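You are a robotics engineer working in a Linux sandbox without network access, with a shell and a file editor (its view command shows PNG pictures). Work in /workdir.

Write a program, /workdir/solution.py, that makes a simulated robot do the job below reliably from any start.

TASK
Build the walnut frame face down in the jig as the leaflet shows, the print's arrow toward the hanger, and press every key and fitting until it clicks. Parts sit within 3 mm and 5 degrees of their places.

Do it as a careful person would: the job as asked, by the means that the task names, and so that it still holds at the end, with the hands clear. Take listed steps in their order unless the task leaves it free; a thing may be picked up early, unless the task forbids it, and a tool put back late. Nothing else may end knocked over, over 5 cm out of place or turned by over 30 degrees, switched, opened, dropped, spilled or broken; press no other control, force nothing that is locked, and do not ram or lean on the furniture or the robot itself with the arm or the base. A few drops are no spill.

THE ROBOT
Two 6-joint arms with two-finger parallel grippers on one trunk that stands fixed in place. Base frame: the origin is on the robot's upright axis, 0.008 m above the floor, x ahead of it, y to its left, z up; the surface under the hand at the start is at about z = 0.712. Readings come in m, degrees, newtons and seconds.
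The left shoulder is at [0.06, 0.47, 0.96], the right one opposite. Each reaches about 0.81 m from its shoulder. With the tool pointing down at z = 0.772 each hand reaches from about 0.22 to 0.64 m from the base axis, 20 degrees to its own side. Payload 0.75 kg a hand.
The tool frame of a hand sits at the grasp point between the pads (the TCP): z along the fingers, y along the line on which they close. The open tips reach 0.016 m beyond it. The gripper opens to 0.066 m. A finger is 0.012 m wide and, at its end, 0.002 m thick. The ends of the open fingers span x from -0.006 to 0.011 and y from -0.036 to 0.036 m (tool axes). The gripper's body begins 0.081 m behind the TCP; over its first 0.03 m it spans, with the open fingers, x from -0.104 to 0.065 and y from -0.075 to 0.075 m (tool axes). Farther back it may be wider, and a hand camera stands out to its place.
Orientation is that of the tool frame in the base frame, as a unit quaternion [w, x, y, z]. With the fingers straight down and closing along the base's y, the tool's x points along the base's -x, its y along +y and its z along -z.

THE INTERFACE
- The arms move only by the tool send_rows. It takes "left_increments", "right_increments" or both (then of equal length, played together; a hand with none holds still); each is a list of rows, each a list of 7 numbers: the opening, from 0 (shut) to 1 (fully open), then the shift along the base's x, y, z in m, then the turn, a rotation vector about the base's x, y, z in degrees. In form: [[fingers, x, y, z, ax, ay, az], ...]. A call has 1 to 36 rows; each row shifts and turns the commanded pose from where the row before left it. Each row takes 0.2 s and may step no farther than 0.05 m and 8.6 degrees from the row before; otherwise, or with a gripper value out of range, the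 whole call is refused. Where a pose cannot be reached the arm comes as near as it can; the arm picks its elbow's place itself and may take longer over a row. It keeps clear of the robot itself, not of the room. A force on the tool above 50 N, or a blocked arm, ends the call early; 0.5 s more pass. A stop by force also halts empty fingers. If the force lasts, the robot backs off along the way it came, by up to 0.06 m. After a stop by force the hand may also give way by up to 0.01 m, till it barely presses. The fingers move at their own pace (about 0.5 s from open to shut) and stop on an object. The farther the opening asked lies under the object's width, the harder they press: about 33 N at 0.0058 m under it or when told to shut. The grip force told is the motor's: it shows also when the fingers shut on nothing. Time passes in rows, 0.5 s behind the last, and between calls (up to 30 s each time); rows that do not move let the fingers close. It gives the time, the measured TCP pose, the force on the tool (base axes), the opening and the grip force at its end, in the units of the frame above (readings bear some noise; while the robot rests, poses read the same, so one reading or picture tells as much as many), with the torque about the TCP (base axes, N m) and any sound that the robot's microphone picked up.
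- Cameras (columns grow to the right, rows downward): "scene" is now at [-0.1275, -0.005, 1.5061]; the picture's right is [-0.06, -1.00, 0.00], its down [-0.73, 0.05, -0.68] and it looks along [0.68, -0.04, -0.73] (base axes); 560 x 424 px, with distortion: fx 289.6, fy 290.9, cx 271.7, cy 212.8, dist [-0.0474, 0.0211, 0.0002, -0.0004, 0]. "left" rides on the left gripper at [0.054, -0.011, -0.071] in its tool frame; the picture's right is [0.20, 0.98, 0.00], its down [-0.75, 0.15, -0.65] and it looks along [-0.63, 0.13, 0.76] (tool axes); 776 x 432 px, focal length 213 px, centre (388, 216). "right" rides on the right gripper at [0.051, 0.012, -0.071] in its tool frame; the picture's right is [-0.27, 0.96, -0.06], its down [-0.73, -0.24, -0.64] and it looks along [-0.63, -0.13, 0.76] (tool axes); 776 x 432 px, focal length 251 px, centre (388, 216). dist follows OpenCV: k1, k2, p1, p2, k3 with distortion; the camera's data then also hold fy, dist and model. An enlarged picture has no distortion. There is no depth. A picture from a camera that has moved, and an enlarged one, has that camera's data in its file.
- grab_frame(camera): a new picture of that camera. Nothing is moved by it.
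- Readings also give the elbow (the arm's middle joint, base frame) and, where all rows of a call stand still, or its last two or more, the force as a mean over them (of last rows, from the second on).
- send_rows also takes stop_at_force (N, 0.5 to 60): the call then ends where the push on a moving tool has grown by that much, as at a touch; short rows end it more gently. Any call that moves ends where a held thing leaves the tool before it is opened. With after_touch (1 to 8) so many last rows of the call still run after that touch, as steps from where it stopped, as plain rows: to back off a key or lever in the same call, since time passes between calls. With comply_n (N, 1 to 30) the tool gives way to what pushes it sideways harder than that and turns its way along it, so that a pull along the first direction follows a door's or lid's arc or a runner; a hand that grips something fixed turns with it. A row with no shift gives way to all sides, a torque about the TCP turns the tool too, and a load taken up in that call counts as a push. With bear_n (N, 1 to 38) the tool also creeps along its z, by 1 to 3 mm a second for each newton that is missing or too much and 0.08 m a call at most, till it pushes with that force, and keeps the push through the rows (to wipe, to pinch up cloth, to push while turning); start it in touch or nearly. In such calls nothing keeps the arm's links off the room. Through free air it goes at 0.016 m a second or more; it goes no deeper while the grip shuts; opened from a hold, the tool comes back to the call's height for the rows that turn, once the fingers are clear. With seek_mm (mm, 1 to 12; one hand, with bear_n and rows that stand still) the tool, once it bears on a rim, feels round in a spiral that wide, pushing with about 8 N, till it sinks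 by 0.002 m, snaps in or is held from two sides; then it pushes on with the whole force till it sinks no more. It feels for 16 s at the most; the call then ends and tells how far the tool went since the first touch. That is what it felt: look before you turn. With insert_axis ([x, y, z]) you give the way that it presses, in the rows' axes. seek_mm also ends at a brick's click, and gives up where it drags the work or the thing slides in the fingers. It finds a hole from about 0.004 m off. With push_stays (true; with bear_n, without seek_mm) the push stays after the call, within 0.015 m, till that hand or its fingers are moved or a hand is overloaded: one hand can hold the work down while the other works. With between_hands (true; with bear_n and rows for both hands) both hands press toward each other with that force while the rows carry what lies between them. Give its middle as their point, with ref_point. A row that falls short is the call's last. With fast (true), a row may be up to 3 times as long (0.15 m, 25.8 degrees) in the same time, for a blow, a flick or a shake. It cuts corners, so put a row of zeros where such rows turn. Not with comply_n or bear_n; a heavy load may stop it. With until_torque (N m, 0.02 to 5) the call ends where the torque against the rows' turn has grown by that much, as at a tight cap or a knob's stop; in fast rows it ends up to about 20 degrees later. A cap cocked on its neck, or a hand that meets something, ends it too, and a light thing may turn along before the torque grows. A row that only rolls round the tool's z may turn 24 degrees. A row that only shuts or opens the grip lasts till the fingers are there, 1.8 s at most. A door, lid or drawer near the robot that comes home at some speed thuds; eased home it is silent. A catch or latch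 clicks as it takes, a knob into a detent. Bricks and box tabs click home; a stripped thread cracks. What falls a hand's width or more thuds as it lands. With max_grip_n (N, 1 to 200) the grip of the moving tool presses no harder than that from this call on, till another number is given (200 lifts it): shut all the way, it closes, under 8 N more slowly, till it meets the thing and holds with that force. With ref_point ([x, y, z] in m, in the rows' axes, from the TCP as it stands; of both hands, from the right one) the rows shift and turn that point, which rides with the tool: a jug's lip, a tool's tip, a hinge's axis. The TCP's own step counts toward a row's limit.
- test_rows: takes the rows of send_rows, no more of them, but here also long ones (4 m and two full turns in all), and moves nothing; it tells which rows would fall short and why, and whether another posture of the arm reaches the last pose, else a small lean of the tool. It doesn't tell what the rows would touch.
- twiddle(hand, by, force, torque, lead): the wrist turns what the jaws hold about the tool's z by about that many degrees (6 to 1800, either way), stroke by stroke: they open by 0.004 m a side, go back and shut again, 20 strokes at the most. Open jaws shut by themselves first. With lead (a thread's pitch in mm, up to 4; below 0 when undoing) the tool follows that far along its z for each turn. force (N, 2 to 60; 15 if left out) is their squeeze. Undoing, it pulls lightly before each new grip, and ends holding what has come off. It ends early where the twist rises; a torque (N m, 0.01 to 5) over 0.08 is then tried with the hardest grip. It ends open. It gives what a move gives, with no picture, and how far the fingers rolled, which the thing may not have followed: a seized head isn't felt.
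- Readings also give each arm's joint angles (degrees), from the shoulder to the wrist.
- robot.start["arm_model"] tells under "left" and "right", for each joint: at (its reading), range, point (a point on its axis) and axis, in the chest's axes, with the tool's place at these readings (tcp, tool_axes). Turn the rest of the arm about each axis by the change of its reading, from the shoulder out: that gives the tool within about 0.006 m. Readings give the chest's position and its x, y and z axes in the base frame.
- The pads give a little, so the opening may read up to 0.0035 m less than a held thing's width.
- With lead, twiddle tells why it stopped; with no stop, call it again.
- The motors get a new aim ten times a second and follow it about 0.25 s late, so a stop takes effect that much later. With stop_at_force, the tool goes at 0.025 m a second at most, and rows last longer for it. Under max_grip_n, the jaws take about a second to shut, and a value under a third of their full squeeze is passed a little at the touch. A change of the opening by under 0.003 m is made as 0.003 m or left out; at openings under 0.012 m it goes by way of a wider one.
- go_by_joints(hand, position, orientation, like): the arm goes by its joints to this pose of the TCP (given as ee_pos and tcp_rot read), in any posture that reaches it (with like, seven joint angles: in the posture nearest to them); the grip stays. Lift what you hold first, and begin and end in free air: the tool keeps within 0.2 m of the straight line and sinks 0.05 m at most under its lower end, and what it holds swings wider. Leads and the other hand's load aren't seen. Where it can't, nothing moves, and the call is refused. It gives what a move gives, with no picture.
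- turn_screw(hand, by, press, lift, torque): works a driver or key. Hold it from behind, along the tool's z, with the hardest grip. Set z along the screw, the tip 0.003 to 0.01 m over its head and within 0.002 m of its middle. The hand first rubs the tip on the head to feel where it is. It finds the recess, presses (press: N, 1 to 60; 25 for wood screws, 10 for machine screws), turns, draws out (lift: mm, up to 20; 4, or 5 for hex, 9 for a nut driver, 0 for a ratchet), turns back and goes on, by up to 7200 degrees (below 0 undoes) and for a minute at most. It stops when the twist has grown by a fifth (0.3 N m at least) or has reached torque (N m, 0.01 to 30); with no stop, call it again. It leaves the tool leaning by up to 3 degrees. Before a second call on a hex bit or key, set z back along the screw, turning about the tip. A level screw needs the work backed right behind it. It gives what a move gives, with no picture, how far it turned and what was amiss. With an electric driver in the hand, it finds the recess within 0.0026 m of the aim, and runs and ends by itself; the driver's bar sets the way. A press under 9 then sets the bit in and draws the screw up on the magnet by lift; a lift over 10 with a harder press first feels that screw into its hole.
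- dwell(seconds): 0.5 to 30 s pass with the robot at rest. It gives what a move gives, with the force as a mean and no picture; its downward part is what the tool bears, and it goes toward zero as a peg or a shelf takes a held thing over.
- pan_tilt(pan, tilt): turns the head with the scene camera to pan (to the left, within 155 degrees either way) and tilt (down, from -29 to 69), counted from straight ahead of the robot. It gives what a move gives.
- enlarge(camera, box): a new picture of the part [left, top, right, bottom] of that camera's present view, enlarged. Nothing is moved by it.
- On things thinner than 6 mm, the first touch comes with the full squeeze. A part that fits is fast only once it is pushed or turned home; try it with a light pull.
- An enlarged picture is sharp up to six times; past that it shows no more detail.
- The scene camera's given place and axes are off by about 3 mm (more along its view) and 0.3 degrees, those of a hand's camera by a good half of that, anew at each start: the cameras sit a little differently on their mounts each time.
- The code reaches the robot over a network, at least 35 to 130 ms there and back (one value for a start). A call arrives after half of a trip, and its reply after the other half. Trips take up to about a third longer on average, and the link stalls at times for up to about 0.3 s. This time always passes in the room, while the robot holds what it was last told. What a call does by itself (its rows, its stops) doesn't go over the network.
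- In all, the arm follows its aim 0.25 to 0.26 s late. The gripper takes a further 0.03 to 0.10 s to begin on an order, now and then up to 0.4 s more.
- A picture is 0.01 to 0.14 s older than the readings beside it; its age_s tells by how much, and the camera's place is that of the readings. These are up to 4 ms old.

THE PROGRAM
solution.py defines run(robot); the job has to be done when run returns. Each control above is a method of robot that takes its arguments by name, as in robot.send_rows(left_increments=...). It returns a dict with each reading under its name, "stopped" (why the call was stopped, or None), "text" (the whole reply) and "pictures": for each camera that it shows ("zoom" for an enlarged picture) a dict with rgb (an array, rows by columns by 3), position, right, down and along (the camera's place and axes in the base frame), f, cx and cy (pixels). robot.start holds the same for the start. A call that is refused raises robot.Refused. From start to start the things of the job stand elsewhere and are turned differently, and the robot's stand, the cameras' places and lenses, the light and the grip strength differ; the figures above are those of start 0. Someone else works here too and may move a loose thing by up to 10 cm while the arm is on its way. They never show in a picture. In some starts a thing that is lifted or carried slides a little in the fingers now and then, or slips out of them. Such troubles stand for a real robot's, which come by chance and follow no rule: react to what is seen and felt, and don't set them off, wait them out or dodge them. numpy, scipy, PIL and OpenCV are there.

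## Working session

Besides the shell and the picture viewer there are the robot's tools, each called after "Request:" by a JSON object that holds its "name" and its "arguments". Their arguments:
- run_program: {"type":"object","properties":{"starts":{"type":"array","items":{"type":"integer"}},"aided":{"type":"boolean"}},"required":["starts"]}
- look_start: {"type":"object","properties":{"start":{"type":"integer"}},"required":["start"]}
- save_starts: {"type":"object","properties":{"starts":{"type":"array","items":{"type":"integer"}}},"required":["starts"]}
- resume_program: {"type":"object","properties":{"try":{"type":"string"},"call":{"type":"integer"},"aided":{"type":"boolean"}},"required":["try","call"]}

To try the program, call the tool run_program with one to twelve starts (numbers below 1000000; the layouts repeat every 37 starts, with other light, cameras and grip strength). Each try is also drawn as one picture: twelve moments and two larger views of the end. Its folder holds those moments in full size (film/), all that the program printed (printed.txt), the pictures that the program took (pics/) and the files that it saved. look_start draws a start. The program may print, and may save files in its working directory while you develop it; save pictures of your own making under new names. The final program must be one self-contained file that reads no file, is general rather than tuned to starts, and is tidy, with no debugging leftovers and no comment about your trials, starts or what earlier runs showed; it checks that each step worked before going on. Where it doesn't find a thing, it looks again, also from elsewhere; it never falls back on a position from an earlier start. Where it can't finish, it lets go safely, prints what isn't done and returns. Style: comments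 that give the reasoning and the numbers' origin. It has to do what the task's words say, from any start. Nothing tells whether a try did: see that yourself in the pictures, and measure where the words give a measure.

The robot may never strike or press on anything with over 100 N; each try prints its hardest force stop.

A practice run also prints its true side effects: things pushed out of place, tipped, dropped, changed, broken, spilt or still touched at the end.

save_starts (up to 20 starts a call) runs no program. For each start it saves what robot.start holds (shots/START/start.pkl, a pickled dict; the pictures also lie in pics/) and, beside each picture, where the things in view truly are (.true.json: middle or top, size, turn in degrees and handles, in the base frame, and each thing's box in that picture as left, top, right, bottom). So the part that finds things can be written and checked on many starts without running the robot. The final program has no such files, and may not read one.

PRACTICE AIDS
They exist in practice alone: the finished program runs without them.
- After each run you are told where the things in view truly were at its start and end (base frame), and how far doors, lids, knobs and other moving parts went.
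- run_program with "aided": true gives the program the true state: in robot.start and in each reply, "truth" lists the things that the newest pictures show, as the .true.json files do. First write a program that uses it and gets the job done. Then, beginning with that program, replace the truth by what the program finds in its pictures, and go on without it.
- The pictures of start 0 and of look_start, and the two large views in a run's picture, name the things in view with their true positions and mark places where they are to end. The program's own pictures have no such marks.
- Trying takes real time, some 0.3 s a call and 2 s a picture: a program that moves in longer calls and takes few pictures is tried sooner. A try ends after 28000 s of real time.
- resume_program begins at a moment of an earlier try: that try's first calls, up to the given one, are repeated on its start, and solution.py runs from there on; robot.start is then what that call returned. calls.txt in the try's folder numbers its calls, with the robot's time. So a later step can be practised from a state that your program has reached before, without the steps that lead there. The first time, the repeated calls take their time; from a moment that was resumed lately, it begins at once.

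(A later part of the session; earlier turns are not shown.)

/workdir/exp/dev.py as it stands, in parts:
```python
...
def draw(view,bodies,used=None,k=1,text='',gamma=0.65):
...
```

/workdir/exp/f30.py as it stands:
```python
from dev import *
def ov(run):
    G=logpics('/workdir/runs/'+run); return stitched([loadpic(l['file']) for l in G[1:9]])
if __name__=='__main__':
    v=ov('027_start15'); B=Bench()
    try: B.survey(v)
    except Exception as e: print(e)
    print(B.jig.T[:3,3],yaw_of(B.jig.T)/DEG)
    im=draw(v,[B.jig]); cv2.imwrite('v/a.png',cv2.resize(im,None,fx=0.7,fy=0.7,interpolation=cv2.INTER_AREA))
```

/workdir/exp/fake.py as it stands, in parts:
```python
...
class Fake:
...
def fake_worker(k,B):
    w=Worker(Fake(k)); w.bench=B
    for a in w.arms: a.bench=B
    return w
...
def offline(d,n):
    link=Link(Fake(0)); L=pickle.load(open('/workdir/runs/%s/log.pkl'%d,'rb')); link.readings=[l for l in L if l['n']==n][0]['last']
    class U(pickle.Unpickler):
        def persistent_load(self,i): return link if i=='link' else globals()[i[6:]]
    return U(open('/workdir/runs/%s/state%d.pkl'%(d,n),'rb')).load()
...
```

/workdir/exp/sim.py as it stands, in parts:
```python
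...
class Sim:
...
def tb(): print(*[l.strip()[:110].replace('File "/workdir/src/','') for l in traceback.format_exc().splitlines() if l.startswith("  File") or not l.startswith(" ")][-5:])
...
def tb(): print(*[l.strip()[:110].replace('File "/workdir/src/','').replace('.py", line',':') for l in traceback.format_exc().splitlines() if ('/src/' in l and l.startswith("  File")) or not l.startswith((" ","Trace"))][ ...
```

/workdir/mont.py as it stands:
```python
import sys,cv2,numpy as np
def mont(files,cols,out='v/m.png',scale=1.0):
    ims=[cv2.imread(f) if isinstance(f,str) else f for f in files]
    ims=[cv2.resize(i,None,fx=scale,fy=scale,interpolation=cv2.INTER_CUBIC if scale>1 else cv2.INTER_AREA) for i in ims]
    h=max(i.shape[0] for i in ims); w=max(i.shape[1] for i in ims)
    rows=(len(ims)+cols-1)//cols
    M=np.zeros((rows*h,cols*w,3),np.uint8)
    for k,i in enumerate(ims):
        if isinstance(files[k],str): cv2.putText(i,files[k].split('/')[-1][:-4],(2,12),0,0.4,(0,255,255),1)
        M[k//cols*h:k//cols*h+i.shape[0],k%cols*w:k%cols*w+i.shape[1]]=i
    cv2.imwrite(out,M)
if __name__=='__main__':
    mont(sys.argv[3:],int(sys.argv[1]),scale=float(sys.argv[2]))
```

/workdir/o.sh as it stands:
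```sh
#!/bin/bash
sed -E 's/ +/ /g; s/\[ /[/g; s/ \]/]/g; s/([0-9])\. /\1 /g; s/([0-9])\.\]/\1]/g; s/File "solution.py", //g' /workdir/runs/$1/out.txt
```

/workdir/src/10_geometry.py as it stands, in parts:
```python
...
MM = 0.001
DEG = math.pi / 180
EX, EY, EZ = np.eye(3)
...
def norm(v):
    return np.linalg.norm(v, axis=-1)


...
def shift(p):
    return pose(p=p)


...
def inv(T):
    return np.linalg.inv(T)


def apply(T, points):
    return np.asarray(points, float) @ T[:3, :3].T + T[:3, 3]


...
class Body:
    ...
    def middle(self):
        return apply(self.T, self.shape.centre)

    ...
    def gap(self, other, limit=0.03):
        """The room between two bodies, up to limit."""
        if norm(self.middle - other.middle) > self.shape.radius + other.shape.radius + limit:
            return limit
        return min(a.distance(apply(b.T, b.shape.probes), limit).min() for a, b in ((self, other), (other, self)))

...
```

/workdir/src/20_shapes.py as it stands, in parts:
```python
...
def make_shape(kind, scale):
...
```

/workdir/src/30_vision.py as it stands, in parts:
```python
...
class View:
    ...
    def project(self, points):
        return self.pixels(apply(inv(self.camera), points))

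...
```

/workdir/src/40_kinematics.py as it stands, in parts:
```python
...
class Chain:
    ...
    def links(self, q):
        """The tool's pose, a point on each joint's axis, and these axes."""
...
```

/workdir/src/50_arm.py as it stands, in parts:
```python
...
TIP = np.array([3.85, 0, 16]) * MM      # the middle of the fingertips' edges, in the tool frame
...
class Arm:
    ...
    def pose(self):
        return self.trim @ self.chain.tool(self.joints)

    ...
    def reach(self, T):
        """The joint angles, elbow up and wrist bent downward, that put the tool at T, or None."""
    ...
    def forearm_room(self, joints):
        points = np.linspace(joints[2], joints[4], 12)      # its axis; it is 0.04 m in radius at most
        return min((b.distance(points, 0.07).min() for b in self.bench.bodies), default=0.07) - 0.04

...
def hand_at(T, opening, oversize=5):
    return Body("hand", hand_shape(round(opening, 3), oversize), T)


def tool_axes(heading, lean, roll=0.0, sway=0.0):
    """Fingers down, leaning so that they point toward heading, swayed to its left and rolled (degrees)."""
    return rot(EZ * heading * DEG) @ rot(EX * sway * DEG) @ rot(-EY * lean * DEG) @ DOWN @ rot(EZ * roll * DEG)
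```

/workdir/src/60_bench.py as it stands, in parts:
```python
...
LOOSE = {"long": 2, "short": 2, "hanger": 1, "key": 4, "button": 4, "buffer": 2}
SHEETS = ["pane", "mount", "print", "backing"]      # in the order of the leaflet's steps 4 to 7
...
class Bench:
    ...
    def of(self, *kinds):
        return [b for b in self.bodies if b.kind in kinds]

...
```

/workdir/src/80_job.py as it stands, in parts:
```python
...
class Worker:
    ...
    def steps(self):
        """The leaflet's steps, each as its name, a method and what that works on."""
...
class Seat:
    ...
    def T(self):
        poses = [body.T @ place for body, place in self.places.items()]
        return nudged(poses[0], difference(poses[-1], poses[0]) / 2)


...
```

Request:
{"name": "run_program", "arguments": {"starts": [15,22,23,24,25,26,0,1,3,5,8], "aided": true}}

```text
start 15: the program ran to its end; ended at 123 s after 50 calls; force stops 0; side effects: none; picture: runs/028_start15/film.png
truly, at the start (base frame, m): long moulding middle [0.48, 0.404, 0.736], turned -30.0 degrees; short moulding middle [0.455, 0.242, 0.736], turned 167.0 degrees; long moulding middle [0.468, 0.308, 0.736], turned 171.0 degrees; short moulding middle [0.49, 0.162, 0.736], turned -3.0 degrees; acrylic pane middle [0.442, -0.312, 0.795], turned -94.0 degrees; window mount middle [0.485, -0.315, 0.795], turned -94.0 degrees; red pickup print middle [0.527, -0.319, 0.795], turned -94.0 degrees; studded backing board middle [0.566, -0.322, 0.795], turned -94.0 degrees; dovetail key middle [0.376, -0.39, 0.726], turned 16.0 degrees; retaining button middle [0.274, -0.181, 0.725], turned -171.0 degrees; dovetail key middle [0.33, -0.165, 0.726], turned 116.0 degrees; retaining button middle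 [0.318, 0.037, 0.725], turned -17.0 degrees; dovetail key middle [0.72, 0.278, 0.726], turned 47.0 degrees; retaining button middle [0.337, -0.22, 0.725], turned 51.0 degrees; dovetail key middle [0.281, -0.105, 0.726], turned -89.0 degrees; retaining button middle [0.27, -0.244, 0.725], turned -151.0 degrees
truly, at the end (base frame, m): long moulding middle [0.48, 0.404, 0.736], turned -30.0 degrees; short moulding middle [0.455, 0.242, 0.736], turned 167.0 degrees; long moulding middle [0.468, 0.308, 0.736], turned 171.0 degrees; short moulding middle [0.49, 0.162, 0.736], turned -3.0 degrees; acrylic pane middle [0.442, -0.312, 0.795], turned -94.0 degrees; window mount middle [0.485, -0.315, 0.795], turned -94.0 degrees; red pickup print middle [0.527, -0.319, 0.795], turned -94.0 degrees; studded backing board middle [0.566, -0.322, 0.795], turned -94.0 degrees; dovetail key middle [0.376, -0.39, 0.726], turned 16.0 degrees; retaining button middle [0.274, -0.181, 0.725], turned -171.0 degrees; retaining button middle [0.318, 0.037, 0.725], turned -17.0 degrees; retaining button middle [0.337, -0.22, 0.725], turned 51.0 degrees; retaining button middle [0.27, -0.244, 0.725], turned -151.0 degrees; sawtooth hanger middle [0.347, 0.472, 0.725], turned 54.0 degrees; wall buffer middle [0.565, -0.19, 0.726], turned -84.0 degrees; wall buffer middle [0.44, -0.455, 0.726], turned 102.0 degrees

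start 22: the program ran to its end; ended at 230 s after 121 calls; force stops 0; side effects: none; picture: runs/028_start22/film.png
truly, at the start (base frame, m): long moulding middle [0.426, 0.305, 0.74], turned 0.0 degrees; short moulding middle [0.353, 0.361, 0.74], turned 8.0 degrees; long moulding middle [0.587, 0.376, 0.74], turned -153.0 degrees; short moulding middle [0.339, 0.545, 0.74], turned 63.0 degrees; acrylic pane middle [0.459, -0.172, 0.793], turned -84.0 degrees; window mount middle [0.496, -0.168, 0.793], turned -84.0 degrees; red pickup print middle [0.534, -0.164, 0.793], turned -84.0 degrees; studded backing board middle [0.568, -0.16, 0.793], turned -84.0 degrees; dovetail key middle [0.686, -0.221, 0.732], turned -150.0 degrees; retaining button middle [0.341, -0.17, 0.731], turned -51.0 degrees; retaining button middle [0.261, 0.096, 0.731], turned 150.0 degrees; dovetail key middle [0.446, 0.563, 0.732], turned -149.0 degrees; retaining button middle [0.514, -0.034, 0.731], turned -38.0 degrees; sawtooth hanger middle [0.479, 0.504, 0.73], turned 30.0 degrees; wall buffer middle [0.314, -0.288, 0.731], turned -135.0 degrees; corner sample middle [0.431, -0.598, 0.733], turned -82.0 degrees
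truly, at the end (base frame, m): long moulding middle [0.426, 0.305, 0.74], turned 0.0 degrees; short moulding middle [0.353, 0.361, 0.74], turned 8.0 degrees; long moulding middle [0.587, 0.376, 0.74], turned -153.0 degrees; short moulding middle [0.339, 0.545, 0.74], turned 63.0 degrees; acrylic pane middle [0.459, -0.172, 0.793], turned -84.0 degrees; window mount middle [0.496, -0.168, 0.793], turned -84.0 degrees; red pickup print middle [0.534, -0.164, 0.793], turned -84.0 degrees; studded backing board middle [0.568, -0.16, 0.793], turned -84.0 degrees; retaining button middle [0.191, 0.581, 0.731], turned 72.0 degrees; retaining button middle [0.341, -0.17, 0.731], turned -51.0 degrees; retaining button middle [0.261, 0.096, 0.731], turned 150.0 degrees; dovetail key middle [0.446, 0.563, 0.732], turned -149.0 degrees; retaining button middle [0.514, -0.034, 0.731], turned -38.0 degrees; sawtooth hanger middle [0.479, 0.504, 0.73], turned 30.0 degrees; label middle [0.327, 0.709, 0.8], turned -84.0 degrees; corner sample middle [0.345, -0.578, 0.733], turned -140.0 degrees

start 23: the program ran to its end; ended at 154 s after 78 calls; force stops 0; side effects: none; picture: runs/028_start23/film.png
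truly, at the start (base frame, m): long moulding middle [0.425, 0.234, 0.743], turned -5.0 degrees; short moulding middle [0.477, 0.304, 0.743], turned 175.0 degrees; long moulding middle [0.416, 0.516, 0.743], turned 177.0 degrees; short moulding middle [0.387, 0.401, 0.743], turned -180.0 degrees; acrylic pane middle [0.393, -0.242, 0.798], turned -96.0 degrees; window mount middle [0.432, -0.246, 0.798], turned -96.0 degrees; red pickup print middle [0.471, -0.25, 0.798], turned -96.0 degrees; studded backing board middle [0.507, -0.254, 0.799], turned -96.0 degrees; dovetail key middle [0.284, -0.288, 0.734], turned -98.0 degrees; retaining button middle [0.329, -0.358, 0.734], turned -74.0 degrees; dovetail key middle [0.329, -0.165, 0.734], turned 42.0 degrees; retaining button middle [0.258, 0.325, 0.734], turned 131.0 degrees; dovetail key middle [0.239, -0.333, 0.734], turned -146.0 degrees; retaining button middle [0.297, -0.136, 0.734], turned -157.0 degrees; dovetail key middle [0.269, 0.04, 0.734], turned 132.0 degrees; sawtooth hanger middle [0.272, 0.087, 0.733], turned -102.0 degrees
truly, at the end (base frame, m): long moulding middle [0.425, 0.234, 0.743], turned -5.0 degrees; short moulding middle [0.477, 0.304, 0.743], turned 175.0 degrees; long moulding middle [0.416, 0.516, 0.743], turned 177.0 degrees; short moulding middle [0.387, 0.401, 0.743], turned -180.0 degrees; acrylic pane middle [0.393, -0.242, 0.798], turned -96.0 degrees; window mount middle [0.432, -0.246, 0.798], turned -96.0 degrees; red pickup print middle [0.471, -0.25, 0.798], turned -96.0 degrees; studded backing board middle [0.507, -0.254, 0.799], turned -96.0 degrees; dovetail key middle [0.284, -0.288, 0.734], turned -98.0 degrees; retaining button middle [0.329, -0.358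, 0.734], turned -74.0 degrees; dovetail key middle [0.329, -0.165, 0.734], turned 42.0 degrees; retaining button middle [0.258, 0.325, 0.734], turned 131.0 degrees; dovetail key middle [0.239, -0.333, 0.734], turned -146.0 degrees; retaining button middle [0.297, -0.136, 0.734], turned -157.0 degrees; retaining button middle [0.21, -0.127, 0.734], turned 78.0 degrees; sawtooth hanger middle [0.272, 0.087, 0.733], turned -102.0 degrees

start 24: the program ran to its end; ended at 124 s after 51 calls; force stops 0; side effects: none; picture: runs/028_start24/film.png
truly, at the start (base frame, m): long moulding middle [0.54, 0.278, 0.738], turned -2.0 degrees; short moulding middle [0.532, 0.208, 0.738], turned -8.0 degrees; long moulding middle [0.501, 0.114, 0.738], turned 0.0 degrees; short moulding middle [0.586, 0.37, 0.738], turned -149.0 degrees; acrylic pane middle [0.522, -0.361, 0.795], turned -91.0 degrees; window mount middle [0.562, -0.362, 0.795], turned -91.0 degrees; red pickup print middle [0.603, -0.363, 0.795], turned -91.0 degrees; studded backing board middle [0.641, -0.363, 0.795], turned -91.0 degrees; dovetail key middle [0.67, -0.243, 0.729], turned 59.0 degrees; retaining button middle [0.433, -0.254, 0.728], turned 131.0 degrees; dovetail key middle [0.407, -0.284, 0.729], turned 85.0 degrees; retaining button middle [0.382, -0.398, 0.728], turned 111.0 degrees; dovetail key middle [0.347, 0.214, 0.729], turned 58.0 degrees; retaining button middle [0.355, -0.148, 0.728], turned 90.0 degrees; dovetail key middle [0.327, -0.205, 0.729], turned -117.0 degrees; retaining button middle [0.617, -0.238, 0.728], turned 63.0 degrees
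truly, at the end (base frame, m): long moulding middle [0.54, 0.278, 0.738], turned -2.0 degrees; short moulding middle [0.532, 0.208, 0.738], turned -8.0 degrees; long moulding middle [0.501, 0.114, 0.738], turned 0.0 degrees; short moulding middle [0.586, 0.37, 0.738], turned -149.0 degrees; acrylic pane middle [0.522, -0.361, 0.795], turned -91.0 degrees; window mount middle [0.562, -0.362, 0.795], turned -91.0 degrees; red pickup print middle [0.603, -0.363, 0.795], turned -91.0 degrees; studded backing board middle [0.641, -0.363, 0.795], turned -91.0 degrees; retaining button middle [0.433, -0.254, 0.728], turned 131.0 degrees; dovetail key middle [0.407, -0.284, 0.729], turned 85.0 degrees; retaining button middle [0.382, -0.398, 0.728], turned 111.0 degrees; dovetail key middle [0.347, 0.214, 0.729], turned 58.0 degrees; retaining button middle [0.355, -0.148, 0.728], turned 90.0 degrees; retaining button middle [0.617, -0.238, 0.728], turned 63.0 degrees; sawtooth hanger middle [0.366, 0.053, 0.727], turned -8.0 degrees; wall buffer middle [0.435, 0.41, 0.729], turned -119.0 degrees

start 25: the program ran to its end; ended at 121 s after 51 calls; force stops 0; side effects: none; picture: runs/028_start25/film.png
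truly, at the start (base frame, m): long moulding middle [0.469, 0.357, 0.733], turned 8.0 degrees; short moulding middle [0.418, 0.206, 0.733], turned -1.0 degrees; long moulding middle [0.43, 0.286, 0.733], turned 3.0 degrees; short moulding middle [0.472, 0.46, 0.733], turned -10.0 degrees; acrylic pane middle [0.435, -0.283, 0.793], turned -88.0 degrees; window mount middle [0.477, -0.282, 0.793], turned -88.0 degrees; red pickup print middle [0.52, -0.281, 0.793], turned -88.0 degrees; studded backing board middle [0.559, -0.28, 0.793], turned -88.0 degrees; retaining button middle [0.353, -0.409, 0.723], turned 76.0 degrees; dovetail key middle [0.331, -0.196, 0.724], turned 34.0 degrees; retaining button middle [0.259, 0.081, 0.723], turned 105.0 degrees; dovetail key middle [0.279, -0.245, 0.724], turned 70.0 degrees; retaining button middle [0.334, -0.361, 0.723], turned 35.0 degrees; dovetail key middle [0.376, -0.156, 0.724], turned 24.0 degrees; retaining button middle [0.314, 0.355, 0.723], turned 26.0 degrees; sawtooth hanger middle [0.253, 0.202, 0.722], turned -93.0 degrees
truly, at the end (base frame, m): long moulding middle [0.469, 0.357, 0.733], turned 8.0 degrees; short moulding middle [0.418, 0.206, 0.733], turned -1.0 degrees; long moulding middle [0.43, 0.286, 0.733], turned 3.0 degrees; short moulding middle [0.472, 0.46, 0.733], turned -10.0 degrees; acrylic pane middle [0.435, -0.283, 0.793], turned -88.0 degrees; window mount middle [0.477, -0.282, 0.793], turned -88.0 degrees; red pickup print middle [0.52, -0.281, 0.793], turned -88.0 degrees; studded backing board middle [0.559, -0.28, 0.793], turned -88.0 degrees; dovetail key middle [0.234, 0.34, 0.724], turned 3.0 degrees; retaining button middle [0.353, -0.409, 0.723], turned 76.0 degrees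; dovetail key middle [0.331, -0.196, 0.724], turned 34.0 degrees; retaining button middle [0.259, 0.081, 0.723], turned 105.0 degrees; dovetail key middle [0.279, -0.245, 0.724], turned 70.0 degrees; retaining button middle [0.334, -0.361, 0.723], turned 35.0 degrees; retaining button middle [0.314, 0.355, 0.723], turned 26.0 degrees; sawtooth hanger middle [0.253, 0.202, 0.722], turned -93.0 degrees

start 26: the program ran to its end; ended at 125 s after 50 calls; force stops 0; side effects: none; picture: runs/028_start26/film.png
truly, at the start (base frame, m): long moulding middle [0.435, 0.258, 0.735], turned 14.0 degrees; short moulding middle [0.518, 0.435, 0.735], turned 14.0 degrees; long moulding middle [0.439, 0.334, 0.735], turned 0.0 degrees; short moulding middle [0.506, 0.486, 0.735], turned 18.0 degrees; acrylic pane middle [0.423, -0.235, 0.788], turned -96.0 degrees; window mount middle [0.461, -0.239, 0.788], turned -96.0 degrees; red pickup print middle [0.499, -0.243, 0.789], turned -96.0 degrees; studded backing board middle [0.535, -0.246, 0.789], turned -96.0 degrees; dovetail key middle [0.322, 0.014, 0.726], turned -164.0 degrees; retaining button middle [0.29, 0.238, 0.725], turned 26.0 degrees; dovetail key middle [0.277, -0.329, 0.726], turned 78.0 degrees; retaining button middle [0.302, -0.062, 0.725], turned 159.0 degrees; dovetail key middle [0.404, -0.129, 0.726], turned -175.0 degrees; retaining button middle [0.331, -0.283, 0.725], turned -49.0 degrees; dovetail key middle [0.276, -0.24, 0.726], turned 84.0 degrees; retaining button middle [0.31, 0.158, 0.725], turned -140.0 degrees
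truly, at the end (base frame, m): long moulding middle [0.435, 0.258, 0.735], turned 14.0 degrees; short moulding middle [0.518, 0.435, 0.735], turned 14.0 degrees; long moulding middle [0.439, 0.334, 0.735], turned 0.0 degrees; short moulding middle [0.506, 0.486, 0.735], turned 18.0 degrees; acrylic pane middle [0.423, -0.235, 0.788], turned -96.0 degrees; window mount middle [0.461, -0.239, 0.788], turned -96.0 degrees; red pickup print middle [0.499, -0.243, 0.789], turned -96.0 degrees; studded backing board middle [0.535, -0.246, 0.789], turned -96.0 degrees; retaining button middle [0.29, 0.238, 0.725], turned 26.0 degrees; dovetail key middle [0.277, -0.329, 0.726], turned 78.0 degrees; retaining button middle [0.302, -0.062, 0.725], turned 159.0 degrees; retaining button middle [0.331, -0.283, 0.725], turned -49.0 degrees; retaining button middle [0.31, 0.158, 0.725], turned -140.0 degrees; sawtooth hanger middle [0.498, -0.371, 0.725], turned 143.0 degrees; wall buffer middle [0.304, -0.014, 0.726], turned -66.0 degrees; wall buffer middle [0.345, -0.364, 0.726], turned -158.0 degrees

start 0: the program ran to its end; ended at 199 s after 92 calls; force stops 0; side effects: none; picture: runs/028_start0/film.png
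truly, at the start (base frame, m): long moulding middle [0.472, 0.16, 0.728], turned 2.0 degrees; short moulding middle [0.569, 0.224, 0.728], turned -165.0 degrees; long moulding middle [0.466, 0.415, 0.728], turned 16.0 degrees; short moulding middle [0.572, 0.328, 0.728], turned -9.0 degrees; acrylic pane middle [0.489, -0.319, 0.787], turned -88.0 degrees; window mount middle [0.531, -0.318, 0.788], turned -88.0 degrees; red pickup print middle [0.573, -0.316, 0.788], turned -88.0 degrees; studded backing board middle [0.612, -0.315, 0.788], turned -88.0 degrees; dovetail key middle [0.312, -0.147, 0.719], turned 150.0 degrees; retaining button middle [0.438, 0.278, 0.718], turned 17.0 degrees; dovetail key middle [0.386, -0.384, 0.719], turned 7.0 degrees; retaining button middle [0.324, 0.009, 0.718], turned 7.0 degrees; dovetail key middle [0.396, -0.436, 0.719], turned -156.0 degrees; dovetail key middle [0.455, -0.428, 0.719], turned 60.0 degrees; retaining button middle [0.306, 0.068, 0.718], turned 114.0 degrees; sawtooth hanger middle [0.333, -0.232, 0.717], turned 124.0 degrees
truly, at the end (base frame, m): long moulding middle [0.472, 0.16, 0.728], turned 2.0 degrees; short moulding middle [0.569, 0.224, 0.728], turned -165.0 degrees; long moulding middle [0.466, 0.415, 0.728], turned 16.0 degrees; short moulding middle [0.572, 0.328, 0.728], turned -9.0 degrees; acrylic pane middle [0.489, -0.319, 0.787], turned -88.0 degrees; window mount middle [0.531, -0.318, 0.788], turned -88.0 degrees; red pickup print middle [0.573, -0.316, 0.788], turned -88.0 degrees; studded backing board middle [0.612, -0.315, 0.788], turned -88.0 degrees; retaining button middle [0.438, 0.278, 0.718], turned 17.0 degrees; dovetail key middle [0.386, -0.384, 0.719], turned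 7.0 degrees; retaining button middle [0.324, 0.009, 0.718], turned 7.0 degrees; dovetail key middle [0.396, -0.436, 0.719], turned -156.0 degrees; retaining button middle [0.73, -0.294, 0.718], turned 137.0 degrees; dovetail key middle [0.455, -0.428, 0.719], turned 60.0 degrees; retaining button middle [0.306, 0.068, 0.718], turned 114.0 degrees; sawtooth hanger middle [0.333, -0.232, 0.717], turned 124.0 degrees

start 1: the program ran to its end; ended at 139 s after 64 calls; force stops 0; side effects: none; picture: runs/028_start1/film.png
truly, at the start (base frame, m): long moulding middle [0.472, 0.298, 0.738], turned -177.0 degrees; short moulding middle [0.422, 0.165, 0.738], turned -177.0 degrees; long moulding middle [0.456, 0.228, 0.738], turned 2.0 degrees; short moulding middle [0.418, 0.375, 0.738], turned 175.0 degrees; acrylic pane middle [0.527, -0.335, 0.793], turned -86.0 degrees; window mount middle [0.566, -0.332, 0.793], turned -86.0 degrees; red pickup print middle [0.605, -0.329, 0.793], turned -86.0 degrees; studded backing board middle [0.641, -0.326, 0.793], turned -86.0 degrees; dovetail key middle [0.325, -0.132, 0.729], turned -165.0 degrees; retaining button middle [0.496, -0.356, 0.728], turned 33.0 degrees; dovetail key middle [0.339, -0.373, 0.729], turned -15.0 degrees; retaining button middle [0.301, -0.222, 0.728], turned 140.0 degrees; dovetail key middle [0.331, 0.088, 0.729], turned -74.0 degrees; retaining button middle [0.335, -0.01, 0.728], turned 87.0 degrees; retaining button middle [0.569, -0.206, 0.728], turned 74.0 degrees; sawtooth hanger middle [0.371, -0.047, 0.728], turned 148.0 degrees
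truly, at the end (base frame, m): long moulding middle [0.472, 0.298, 0.738], turned -177.0 degrees; short moulding middle [0.422, 0.165, 0.738], turned -177.0 degrees; long moulding middle [0.456, 0.228, 0.738], turned 2.0 degrees; short moulding middle [0.418, 0.375, 0.738], turned 175.0 degrees; acrylic pane middle [0.527, -0.335, 0.793], turned -86.0 degrees; window mount middle [0.566, -0.332, 0.793], turned -86.0 degrees; red pickup print middle [0.605, -0.329, 0.793], turned -86.0 degrees; studded backing board middle [0.641, -0.326, 0.793], turned -86.0 degrees; retaining button middle [0.496, -0.356, 0.728], turned 33.0 degrees; dovetail key middle [0.339, -0.373, 0.729], turned -15.0 degrees; retaining button middle [0.301, -0.222, 0.728], turned 140.0 degrees; dovetail key middle [0.331, 0.088, 0.729], turned -74.0 degrees; retaining button middle [0.335, -0.01, 0.728], turned 87.0 degrees; dovetail key middle [0.711, -0.378, 0.729], turned -152.0 degrees; retaining button middle [0.569, -0.206, 0.728], turned 74.0 degrees; sawtooth hanger middle [0.371, -0.047, 0.728], turned 148.0 degrees

start 3: the program ran to its end; ended at 162 s after 81 calls; force stops 0; side effects: none; picture: runs/028_start3/film.png
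truly, at the start (base frame, m): long moulding middle [0.52, 0.273, 0.733], turned -176.0 degrees; short moulding middle [0.519, 0.132, 0.733], turned -166.0 degrees; long moulding middle [0.438, 0.362, 0.733], turned -2.0 degrees; short moulding middle [0.426, 0.205, 0.733], turned 167.0 degrees; acrylic pane middle [0.444, -0.356, 0.789], turned -95.0 degrees; window mount middle [0.484, -0.359, 0.789], turned -95.0 degrees; red pickup print middle [0.524, -0.363, 0.789], turned -95.0 degrees; studded backing board middle [0.561, -0.367, 0.789], turned -95.0 degrees; dovetail key middle [0.331, -0.032, 0.724], turned -120.0 degrees; retaining button middle [0.366, -0.227, 0.723], turned -159.0 degrees; dovetail key middle [0.327, -0.352, 0.724], turned -51.0 degrees; retaining button middle [0.332, 0.306, 0.723], turned 120.0 degrees; dovetail key middle [0.284, -0.234, 0.724], turned 28.0 degrees; retaining button middle [0.247, -0.428, 0.723], turned 59.0 degrees; dovetail key middle [0.293, -0.04, 0.724], turned -124.0 degrees; sawtooth hanger middle [0.322, 0.152, 0.722], turned -8.0 degrees
truly, at the end (base frame, m): long moulding middle [0.52, 0.273, 0.733], turned -176.0 degrees; short moulding middle [0.519, 0.132, 0.733], turned -166.0 degrees; long moulding middle [0.438, 0.362, 0.733], turned -2.0 degrees; short moulding middle [0.426, 0.205, 0.733], turned 167.0 degrees; acrylic pane middle [0.444, -0.356, 0.789], turned -95.0 degrees; window mount middle [0.484, -0.359, 0.789], turned -95.0 degrees; red pickup print middle [0.524, -0.363, 0.789], turned -95.0 degrees; studded backing board middle [0.561, -0.367, 0.789], turned -95.0 degrees; retaining button middle [0.366, -0.227, 0.723], turned -159.0 degrees; retaining button middle [0.332, 0.306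, 0.723], turned 120.0 degrees; retaining button middle [0.247, -0.428, 0.723], turned 59.0 degrees; retaining button middle [0.698, -0.367, 0.723], turned 14.0 degrees; sawtooth hanger middle [0.322, 0.152, 0.722], turned -8.0 degrees; wall buffer middle [0.261, -0.379, 0.724], turned -166.0 degrees; wall buffer middle [0.298, -0.457, 0.724], turned -49.0 degrees; label middle [0.493, 0.534, 0.792], turned -95.0 degrees

start 5: the program ran to its end; ended at 144 s after 64 calls; force stops 0; side effects: none; picture: runs/028_start5/film.png
truly, at the start (base frame, m): long moulding middle [0.42, 0.232, 0.737], turned -3.0 degrees; short moulding middle [0.527, 0.476, 0.737], turned -85.0 degrees; long moulding middle [0.427, 0.331, 0.737], turned 1.0 degrees; short moulding middle [0.37, 0.403, 0.737], turned 177.0 degrees; acrylic pane middle [0.497, -0.239, 0.79], turned -89.0 degrees; window mount middle [0.534, -0.238, 0.79], turned -89.0 degrees; red pickup print middle [0.572, -0.237, 0.79], turned -89.0 degrees; studded backing board middle [0.606, -0.237, 0.79], turned -89.0 degrees; dovetail key middle [0.325, 0.191, 0.729], turned 83.0 degrees; retaining button middle [0.337, -0.058, 0.728], turned -148.0 degrees; dovetail key middle [0.323, 0.109, 0.729], turned -125.0 degrees; retaining button middle [0.376, -0.093, 0.728], turned -158.0 degrees; dovetail key middle [0.319, -0.181, 0.729], turned 64.0 degrees; retaining button middle [0.303, 0.001, 0.728], turned 64.0 degrees; dovetail key middle [0.396, -0.38, 0.729], turned 75.0 degrees; sawtooth hanger middle [0.303, 0.066, 0.727], turned -87.0 degrees
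truly, at the end (base frame, m): long moulding middle [0.42, 0.232, 0.737], turned -3.0 degrees; short moulding middle [0.527, 0.476, 0.737], turned -85.0 degrees; long moulding middle [0.427, 0.331, 0.737], turned 1.0 degrees; short moulding middle [0.37, 0.403, 0.737], turned 177.0 degrees; acrylic pane middle [0.497, -0.239, 0.79], turned -89.0 degrees; window mount middle [0.534, -0.238, 0.79], turned -89.0 degrees; red pickup print middle [0.572, -0.237, 0.79], turned -89.0 degrees; studded backing board middle [0.606, -0.237, 0.79], turned -89.0 degrees; dovetail key middle [0.325, 0.191, 0.729], turned 83.0 degrees; retaining button middle [0.337, -0.058, 0.728], turned -148.0 degrees; retaining button middle [0.376, -0.093, 0.728], turned -158.0 degrees; retaining button middle [0.303, 0.001, 0.728], turned 64.0 degrees; dovetail key middle [0.396, -0.38, 0.729], turned 75.0 degrees; retaining button middle [0.639, -0.369, 0.728], turned -105.0 degrees; sawtooth hanger middle [0.303, 0.066, 0.727], turned -87.0 degrees; wall buffer middle [0.427, -0.284, 0.728], turned -150.0 degrees

start 8: the program ran to its end; ended at 163 s after 76 calls; force stops 0; side effects: none; picture: runs/028_start8/film.png
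truly, at the start (base frame, m): long moulding middle [0.459, 0.394, 0.739], turned -17.0 degrees; short moulding middle [0.45, 0.135, 0.739], turned -5.0 degrees; long moulding middle [0.55, 0.312, 0.739], turned -2.0 degrees; short moulding middle [0.495, 0.214, 0.739], turned -10.0 degrees; acrylic pane middle [0.546, -0.359, 0.799], turned -84.0 degrees; window mount middle [0.589, -0.355, 0.799], turned -84.0 degrees; red pickup print middle [0.632, -0.35, 0.799], turned -84.0 degrees; studded backing board middle [0.671, -0.346, 0.799], turned -84.0 degrees; dovetail key middle [0.357, -0.119, 0.729], turned 97.0 degrees; retaining button middle [0.419, -0.445, 0.728], turned 140.0 degrees; dovetail key middle [0.359, -0.413, 0.729], turned 49.0 degrees; retaining button middle [0.366, 0.234, 0.728], turned 84.0 degrees; dovetail key middle [0.28, 0.338, 0.729], turned 65.0 degrees; retaining button middle [0.463, -0.299, 0.728], turned 119.0 degrees; dovetail key middle [0.489, -0.428, 0.729], turned 46.0 degrees; retaining button middle [0.39, -0.252, 0.728], turned 159.0 degrees
truly, at the end (base frame, m): long moulding middle [0.459, 0.394, 0.739], turned -17.0 degrees; short moulding middle [0.45, 0.135, 0.739], turned -5.0 degrees; long moulding middle [0.55, 0.312, 0.739], turned -2.0 degrees; short moulding middle [0.495, 0.214, 0.739], turned -10.0 degrees; acrylic pane middle [0.546, -0.359, 0.799], turned -84.0 degrees; window mount middle [0.589, -0.355, 0.799], turned -84.0 degrees; red pickup print middle [0.632, -0.35, 0.799], turned -84.0 degrees; studded backing board middle [0.671, -0.346, 0.799], turned -84.0 degrees; dovetail key middle [0.357, -0.119, 0.729], turned 97.0 degrees; retaining button middle [0.419, -0.445, 0.728], turned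 140.0 degrees; dovetail key middle [0.359, -0.413, 0.729], turned 49.0 degrees; retaining button middle [0.366, 0.234, 0.728], turned 84.0 degrees; dovetail key middle [0.28, 0.338, 0.729], turned 65.0 degrees; retaining button middle [0.463, -0.299, 0.728], turned 119.0 degrees; dovetail key middle [0.489, -0.428, 0.729], turned 46.0 degrees; retaining button middle [0.39, -0.252, 0.728], turned 159.0 degrees
```

```bash
cd /workdir
for s in 15 22 23 24 25 26 0 1 3 5 8; do echo "== $s" $(./o.sh 028_start$s | cut -c1-200 | grep -v saved); done
cat > exp/f32.py <<'EOF'
"""dry run of the whole job from real surveyed states"""
from sim import *
def state_of(k):
    for run in ('028','027','026'):
        d='%s_start%d'%(run,k); F=glob.glob('/workdir/runs/%s/state*.pkl'%d)
        if F: return d,min(int(os.path.basename(f)[5:-4]) for f in F)
def load(k):
    st=state_of(k)
    if st: w=offline(*st); w.chosen=None
    else:
        v,B=pickle.load(open('/tmp/f14.pkl','rb'))[k]; w=fake_worker(k,B); ref=offline('020_start3',281); w.lens,w.eye=ref.lens,ref.eye
    for b in w.bench.of('jig','rack',*LOOSE,*SHEETS): b.shape=make_shape(b.kind,w.bench.scale)
    w.bench.platform=Bench().platform
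    for a,b in vars(Worker(Fake(0))).items():
        if not hasattr(w,a): setattr(w,a,b)
    return w
if __name__=='__main__':
  for k in [int(a) for a in sys.argv[1:]]:
    w=load(k); S=Sim(w); t=time.time(); takes=[0]
    _t=Worker.take
    def take(self,p,h): takes[0]+=1; return _t(self,p,h)
    w.take=take.__get__(w)
    def search(kind): raise KeyError('hidden '+kind)
    w.search=search
    for name,m,thing in w.steps():
        try: m(thing)
        except Exception as e:
            if isinstance(e,KeyError) or (isinstance(e,AttributeError) and 'part' in str(e)): continue
            print(k,name,getattr(thing,'T',np.eye(4))[:2,3],w.chosen and (w.chosen.middle[:2]*1e3).round(),end=' '); tb()
            for a in w.arms:
                if a.held: a.held=None
            if w.chosen in w.bench.bodies and w.chosen not in w.mounted: w.bench.bodies.remove(w.chosen)
            if 'moulding' in name: break
    print(k,'calls',S.n,'rows',S.rows,'takes',takes[0],'%.0fs'%(time.time()-t),flush=True)
EOF
cat > dry.sh <<'EOF'
#!/bin/bash
cd /workdir; L=${@:-$(seq 0 21) 23 24 25 26}; for k in $L; do echo $k; done | OMP_NUM_THREADS=1 xargs -P 2 -I{} sh -c 'python3 exp/f32.py {} > /tmp/dry{}.txt 2>&1'; for k in $L; do cat /tmp/dry$k.txt; done | cut -c1-260
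EOF
ls /tmp/f14.pkl; time ./dry.sh 12 13 14 15 16 17 18 19 20 21 23 24 25 26 0 1 3 5 8
```

```text
== 15 [50 114s] scale 1.0612135055005472
== 22 [50 103s] scale 0.9361438409972802 [50 103s] missing short [92 171s] found short [178.96 -262.05 734.97] [92 171s] missing key [106 187s] found key [341.83 -220.14 726.56] [106 187s] missing button [120 202s] found button [198.45 199.69 725.63]
== 23 [50 111s] scale 0.9814918907026371 [50 111s] missing button [63 124s] found button [212.9 -127.48 726.04] [63 124s] missing button [77 139s] found button [262.03 317.73 726.06]
== 24 [51 114s] scale 1.012931697678982
== 25 [51 111s] scale 1.0645970501063449
== 26 [50 114s] scale 0.9559020233950536
== 0 [50 110s] scale 1.0535337952326669 [50 110s] missing button [91 163s] found button [721.75 -294.96 725.98]
== 1 [50 114s] scale 0.975195567366829 [50 114s] missing key [63 128s] found key [714.77 -384.9 726.97]
== 3 [50 113s] scale 0.9983624316806513 [50 113s] missing button [80 148s] found button [687.2 -367.44 725.83]
== 5 [50 116s] scale 0.9362420061077052 [50 116s] missing button [63 129s] found button [642.56 -368.4 725.74]
== 8 [50 120s] scale 1.074767196803355 [50 120s] missing buffer [75 148s] found buffer [582.4 -473.47 727.28]
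/tmp/f14.pkl
12 calls 617 rows 3327 takes 19 22s
13 setting the keys in [0.54 0.  ] [608. -86.] 80_job: 229, in insert 80_job: 163, in fetch 75_grasps: 116, in next_leg dev.Trouble: no hand can take the key
13 calls 556 rows 2947 takes 15 14s
14 calls 623 rows 3679 takes 19 21s
15 calls 613 rows 3653 takes 18 22s
16 calls 604 rows 3430 takes 17 17s
17 calls 597 rows 3202 takes 17 24s
18 setting the keys in [ 0.35 -0.05] [ 564. -103.] 80_job: 229, in insert 80_job: 163, in fetch 75_grasps: 116, in next_leg dev.Trouble: no hand can take the key
18 calls 542 rows 2822 takes 14 16s
19 laying the far moulding [0. 0.] [634. 405.] 80_job: 177, in lay_moulding 80_job: 163, in fetch 75_grasps: 116, in next_leg dev.Trouble: no hand can place the long
19 calls 0 rows 0 takes 0 0s
20 setting the keys in [0.49 0.03] [252.   4.] 80_job: 229, in insert 80_job: 164, in fetch 80_job: 130, in take dev.Trouble: the fingers closed to 11 mm on the key
20 setting the keys in [ 0.32 -0.15] [ 341. -376.] 80_job: 229, in insert 80_job: 163, in fetch 75_grasps: 116, in next_leg dev.Trouble: no hand can take the key
20 setting the buttons on [ 0.47 -0.07] [ 190. -405.] 80_job: 229, in insert 80_job: 163, in fetch 75_grasps: 116, in next_leg dev.Trouble: no hand can take the button
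20 calls 521 rows 3221 takes 16 24s
21 laying the right moulding [0. 0.] [266. 396.] 80_job: 177, in lay_moulding 80_job: 163, in fetch 75_grasps: 116, in next_leg dev.Trouble: no hand can take the short
21 calls 41 rows 349 takes 3 3s
23 laying the far moulding [0. 0.] [416. 515.] 80_job: 177, in lay_moulding 80_job: 164, in fetch 80_job: 114, in take 50_arm: 108, in within_reach dev.Trouble: a pose is out of the left arm's reach
23 calls 0 rows 0 takes 1 0s
24 setting the keys in [ 0.45 -0.16] [ 668. -244.] 80_job: 229, in insert 80_job: 163, in fetch 75_grasps: 116, in next_leg dev.Trouble: no hand can take the key
24 calls 597 rows 3642 takes 18 19s
25 calls 597 rows 3327 takes 17 26s
26 calls 575 rows 2999 takes 15 17s
0 calls 603 rows 3458 takes 17 22s
1 setting the keys in [ 0.44 -0.15] [ 715. -385.] 80_job: 229, in insert 80_job: 163, in fetch 75_grasps: 116, in next_leg dev.Trouble: no hand can take the key
1 calls 564 rows 3248 takes 15 18s
3 calls 612 rows 3426 takes 18 20s
5 calls 599 rows 3269 takes 17 17s
8 calls 621 rows 3710 takes 19 22s
real	2m57.643s
user	5m29.548s
sys	0m2.645s
```

```bash
cd /workdir
cat > exp/f33.py <<'EOF'
from f30 import *
from f32 import load
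ims=[]
for k in map(int,sys.argv[1:]):
    w=load(k); v=ov(('028' if os.path.exists('runs/028_start%d'%k) else '027')+'_start%d'%k); v.T=w.eye
    im=draw(v,w.bench.bodies)
    for b in w.bench.of('dispenser'):
        for p in v.project(apply(b.T,b.shape.points)): cv2.circle(im,tuple(p.astype(int)),2,(255,0,255),-1)
    ims.append(cv2.resize(im,(1300,520),interpolation=cv2.INTER_AREA))
cv2.imwrite('v/a.png',np.vstack(ims))
EOF
python3 exp/f33.py 22 21
```

```text
(no output)
```

View /workdir/v/a.png

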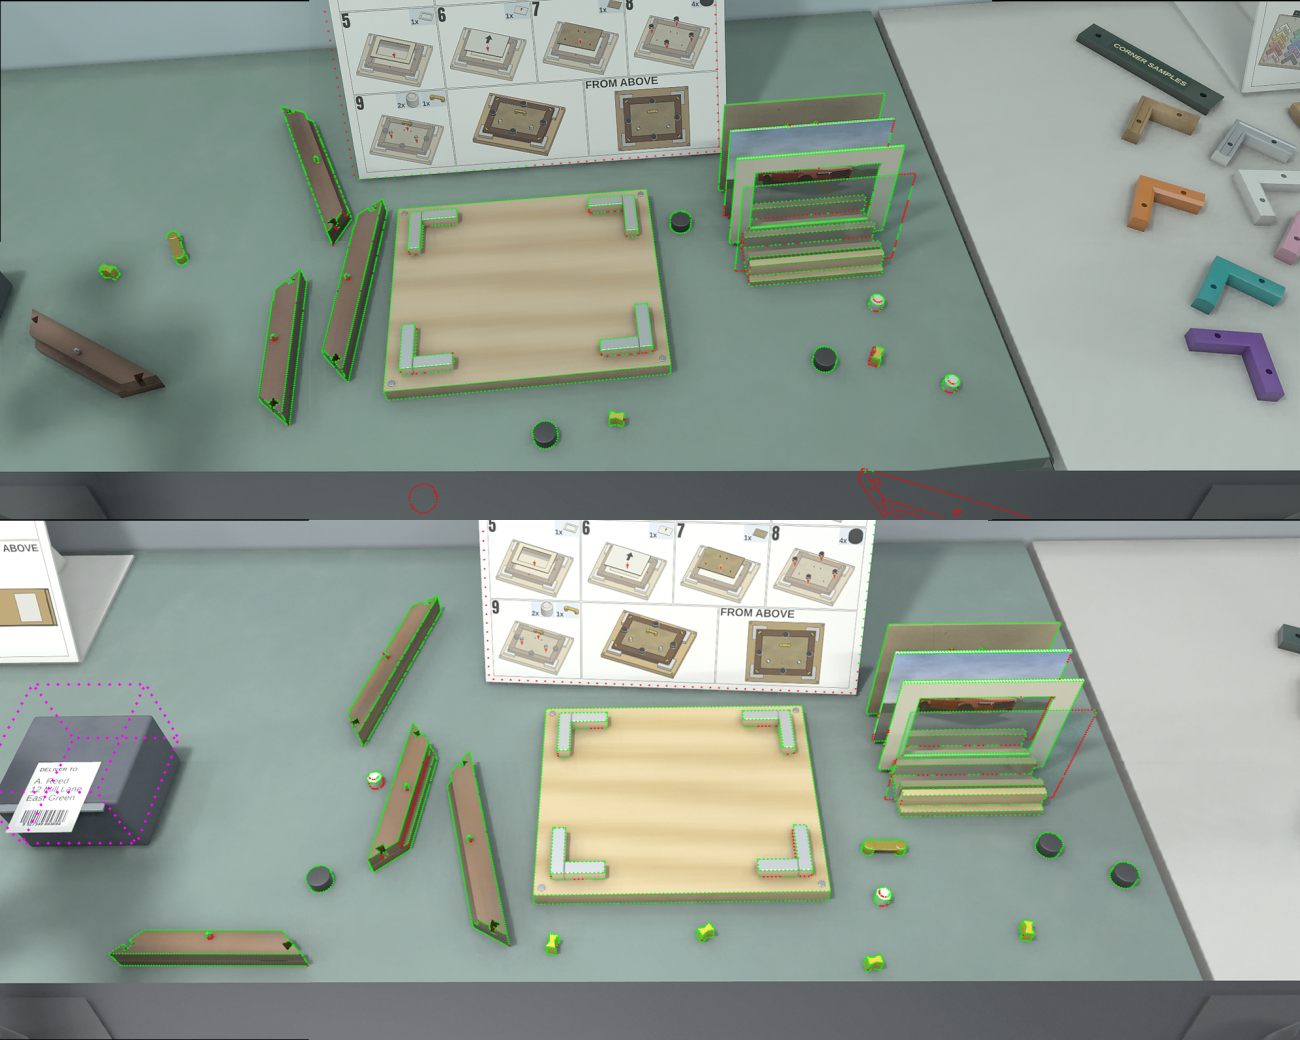

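```bash
cd /workdir && cat > exp/f34.py <<'EOF'
from f32 import *
def why(arm,T,opening,part,over):
    q=arm.reach(T)
    if q is None: return 'reach'
    if math.dist(T[:3,3]-0.2*T[:3,2],arm.chain.points[1])>0.598: return 'reach'
    if abs(q[5])>152*DEG: return 'roll'
    if arm.forearm_room(arm.chain.links(q)[1])<5*MM: return 'forearm'
    h=hand_at(T,opening,over); B=arm.bench
    if apply(h.T,h.shape.corners)[:,2].min()-B.table<0.75*MM: return 'table'
    for b in B.bodies+[B.platform]:
        if b is not part and h.gap(b)<min(1.5,1.5*over)*MM: return b.kind
    return 'ok'
import collections
for k,kind,xy in [(13,'key',(608,-86)),(18,'key',(564,-103)),(24,'key',(668,-244)),(20,'key',(341,-376)),(22,'key',(686,-221)),(1,'key',(715,-385))]:
  for slid in (0,45):
    w=load(k); B=w.bench; part=min(B.of(kind),key=lambda b:norm(b.middle[:2]-np.array(xy)*MM))
    rel=apply(inv(B.rack.T),part.middle)
    for s in B.of(*SHEETS): s.T=shift(-np.sign(rel[1])*B.rack.T[:3,1]*slid*MM)@s.T
    C=collections.Counter(); ok=[]
    for h,tw_,lean,sway in itertools.product((0,90,180,270),(0,18,-18),range(-50,51,10),(0,10,-10,20,-20)):
        R=part.T[:3,:3]@tool_axes(h+tw_,lean,0,sway); T=pose(R,part.T[:3,3]+EZ*7.5*MM-R@TIP)
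        r=why(w.right,T,(13.6 if h%180 else 8.8)*MM+8*MM,part,3); C[r]+=1
        if r=='ok': ok.append((abs(sway),abs(tw_),h,lean))
    print(k,slid,(rel/MM).round(),dict(C),sorted(ok)[:4])
EOF
python3 exp/f34.py
```

```text
13 0 [ 84. 120.   6.] {'reach': 568, 'jig': 1, 'mount': 27, 'print': 9, 'table': 1, 'forearm': 43, 'pane': 3, 'roll': 5, 'rack': 3} []
13 45 [ 84. 120.   6.] {'reach': 568, 'jig': 1, 'ok': 7, 'print': 29, 'table': 4, 'mount': 8, 'forearm': 34, 'roll': 5, 'backing': 1, 'rack': 3} [(0, 18, 180, 50), (10, 18, 180, 50), (20, 0, 0, -30), (20, 0, 180, 30)]
18 0 [ 89. 154.   6.] {'reach': 483, 'ok': 5, 'backing': 21, 'print': 53, 'mount': 10, 'forearm': 46, 'jig': 21, 'roll': 7, 'table': 12, 'pane': 2} [(0, 18, 90, -30), (0, 18, 270, 30), (10, 0, 270, 30), (10, 18, 0, 10)]
18 45 [ 89. 154.   6.] {'reach': 483, 'ok': 64, 'forearm': 32, 'jig': 27, 'backing': 19, 'roll': 7, 'table': 19, 'print': 9} [(0, 0, 0, 30), (0, 0, 90, -30), (0, 0, 90, -20), (0, 0, 270, 20)]
24 0 [ 89. 120.   6.] {'reach': 551, 'mount': 27, 'forearm': 44, 'roll': 13, 'pane': 2, 'rack': 3, 'table': 5, 'jig': 3, 'print': 12} []
24 45 [ 89. 120.   6.] {'reach': 551, 'backing': 9, 'print': 25, 'ok': 11, 'forearm': 30, 'table': 11, 'rack': 6, 'roll': 13, 'jig': 3, 'mount': 1} [(10, 0, 270, 30), (10, 18, 90, -30), (10, 18, 270, 20), (10, 18, 270, 30)]
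20 0 [-83. -19.   5.] {'table': 44, 'forearm': 63, 'rack': 322, 'reach': 116, 'roll': 99, 'platform': 6, 'pane': 8, 'ok': 2} [(10, 0, 270, 30), (20, 18, 270, 30)]
20 45 [-83. -19.   5.] {'forearm': 66, 'table': 39, 'rack': 324, 'reach': 116, 'roll': 99, 'platform': 6, 'pane': 8, 'ok': 2} [(10, 0, 270, 30), (20, 18, 270, 30)]
22 0 [-172.  -38.    5.] {'forearm': 50, 'table': 61, 'ok': 153, 'pane': 67, 'key': 127, 'reach': 89, 'roll': 88, 'platform': 17, 'short': 7, 'button': 1} [(0, 0, 0, 0), (0, 0, 0, 10), (0, 0, 0, 20), (0, 0, 0, 30)]
22 45 [-172.  -38.    5.] {'table': 67, 'forearm': 33, 'pane': 51, 'ok': 165, 'key': 138, 'reach': 89, 'roll': 88, 'platform': 17, 'rack': 4, 'short': 7, 'button': 1} [(0, 0, 0, -30), (0, 0, 0, -20), (0, 0, 0, -10), (0, 0, 0, 0)]
1 0 [125. -57.   6.] {'reach': 538, 'print': 52, 'table': 5, 'rack': 8, 'forearm': 42, 'roll': 9, 'mount': 2, 'backing': 4} []
1 45 [125. -57.   6.] {'reach': 538, 'print': 34, 'backing': 14, 'table': 8, 'rack': 9, 'ok': 3, 'forearm': 38, 'mount': 7, 'roll': 9} [(0, 18, 0, 40), (0, 18, 180, -40), (20, 0, 180, -40)]
```

```bash
cd /workdir
ls runs/027_start20 runs/027_start20/film | head -40; python3 - <<'EOF'
import pickle
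s=pickle.load(open('/workdir/shots/20/start.pkl','rb'))
for j in s['arm_model']['right']['joints'] if 'joints' in s['arm_model']['right'] else s['arm_model']['right']: print(j)
EOF
cat src/40_kinematics.py; python3 mont.py 2 0.45 runs/027_start20/s0*.jpg
```

```text
runs/027_start20:
calls.txt
film
film.png
fol.pkl
log.pkl
out.txt
pics
printed.txt
s0064_001.jpg
s0078_002.jpg
s0083_003.jpg
s0097_004.jpg
s0111_005.jpg
s0116_006.jpg
s0121_007.jpg
solution.py
start.pkl
state122.pkl

runs/027_start20/film:
00_0s.png
01_8s.png
02_38s.png
03_52s.png
04_70s.png
05_87s.png
06_96s.png
07_110s.png
08_129s.png
09_153s.png
10_178s.png
11_191s.png
at
range
point
axis
slides
tcp
tool_axes


# ---------------------------------------------------------------------------------------------
# Kinematics of one arm, from robot.start["arm_model"].
# ---------------------------------------------------------------------------------------------

JOINTS = [0, 1, 3, 4, 5, 6]     # the third of the seven joints that are listed never moves


def cross(a, b):
    return a[..., [1, 2, 0]] * b[..., [2, 0, 1]] - a[..., [2, 0, 1]] * b[..., [1, 2, 0]]


class Chain:
    def __init__(self, start, side):
        model = start["arm_model"][side]
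        chest = pose(np.array(start["chest axes"]).T, start["chest position"])
        self.at = np.radians(model["at"])[JOINTS]
        self.low, self.high = np.radians(model["range"])[JOINTS].T
        self.points = apply(chest, np.array(model["point"])[JOINTS])
        self.axes = unit(np.array(model["axis"])[JOINTS] @ chest[:3, :3].T)
        self.home = chest @ pose(orthonormal(np.array(model["tool_axes"]).T), model["tcp"])

    def bent(self, errors):
        """The chain with its joints' zeros, its foot, its two long links and its tool a little off."""
        other = copy.copy(self)
        stretch = np.zeros((6, 3))
        stretch[2:] += errors[12] * unit(self.points[2] - self.points[1])
        stretch[3:] += errors[13] * unit(self.points[4] - self.points[2])
        foot = nudged(shift(self.points[1]), errors[6:12]) @ shift(-self.points[1])
        other.at = self.at - errors[:6]
        other.points, other.axes = apply(foot, self.points + stretch), self.axes @ foot[:3, :3].T
        other.home = foot @ shift(stretch[5]) @ self.home @ nudged(np.eye(4), errors[14:20])
        return other

    def links(self, q):
        """The tool's pose, a point on each joint's axis, and these axes."""
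        R, t = np.eye(3), np.zeros(3)
        points, axes = np.empty((6, 3)), np.empty((6, 3))
        for i, (point, axis) in enumerate(zip(self.points, self.axes)):
            points[i], axes[i] = R @ point + t, R @ axis
            R = R @ cv2.Rodrigues(axis * (q[i] - self.at[i]))[0]
            t = points[i] - R @ point
        return pose(R, t) @ self.home, points, axes

    def tool(self, q):
        return self.links(q)[0]

    def jacobian(self, q):
        T, points, axes = self.links(q)
        return T, np.r_[cross(axes, T[:3, 3] - points).T, axes.T]

    def solve(self, T, q):
        """The joint angles near q that give the pose T, or None."""
        for _ in range(30):
            now, J = self.jacobian(q)
            error = difference(T, now)
            if np.abs(error).max() < 2e-6:
                return q
            step = np.linalg.solve(J.T @ J + 1e-6 * np.eye(6), J.T @ error)
            q = q + step * min(1, 0.5 / np.abs(step).max())
        return None
```

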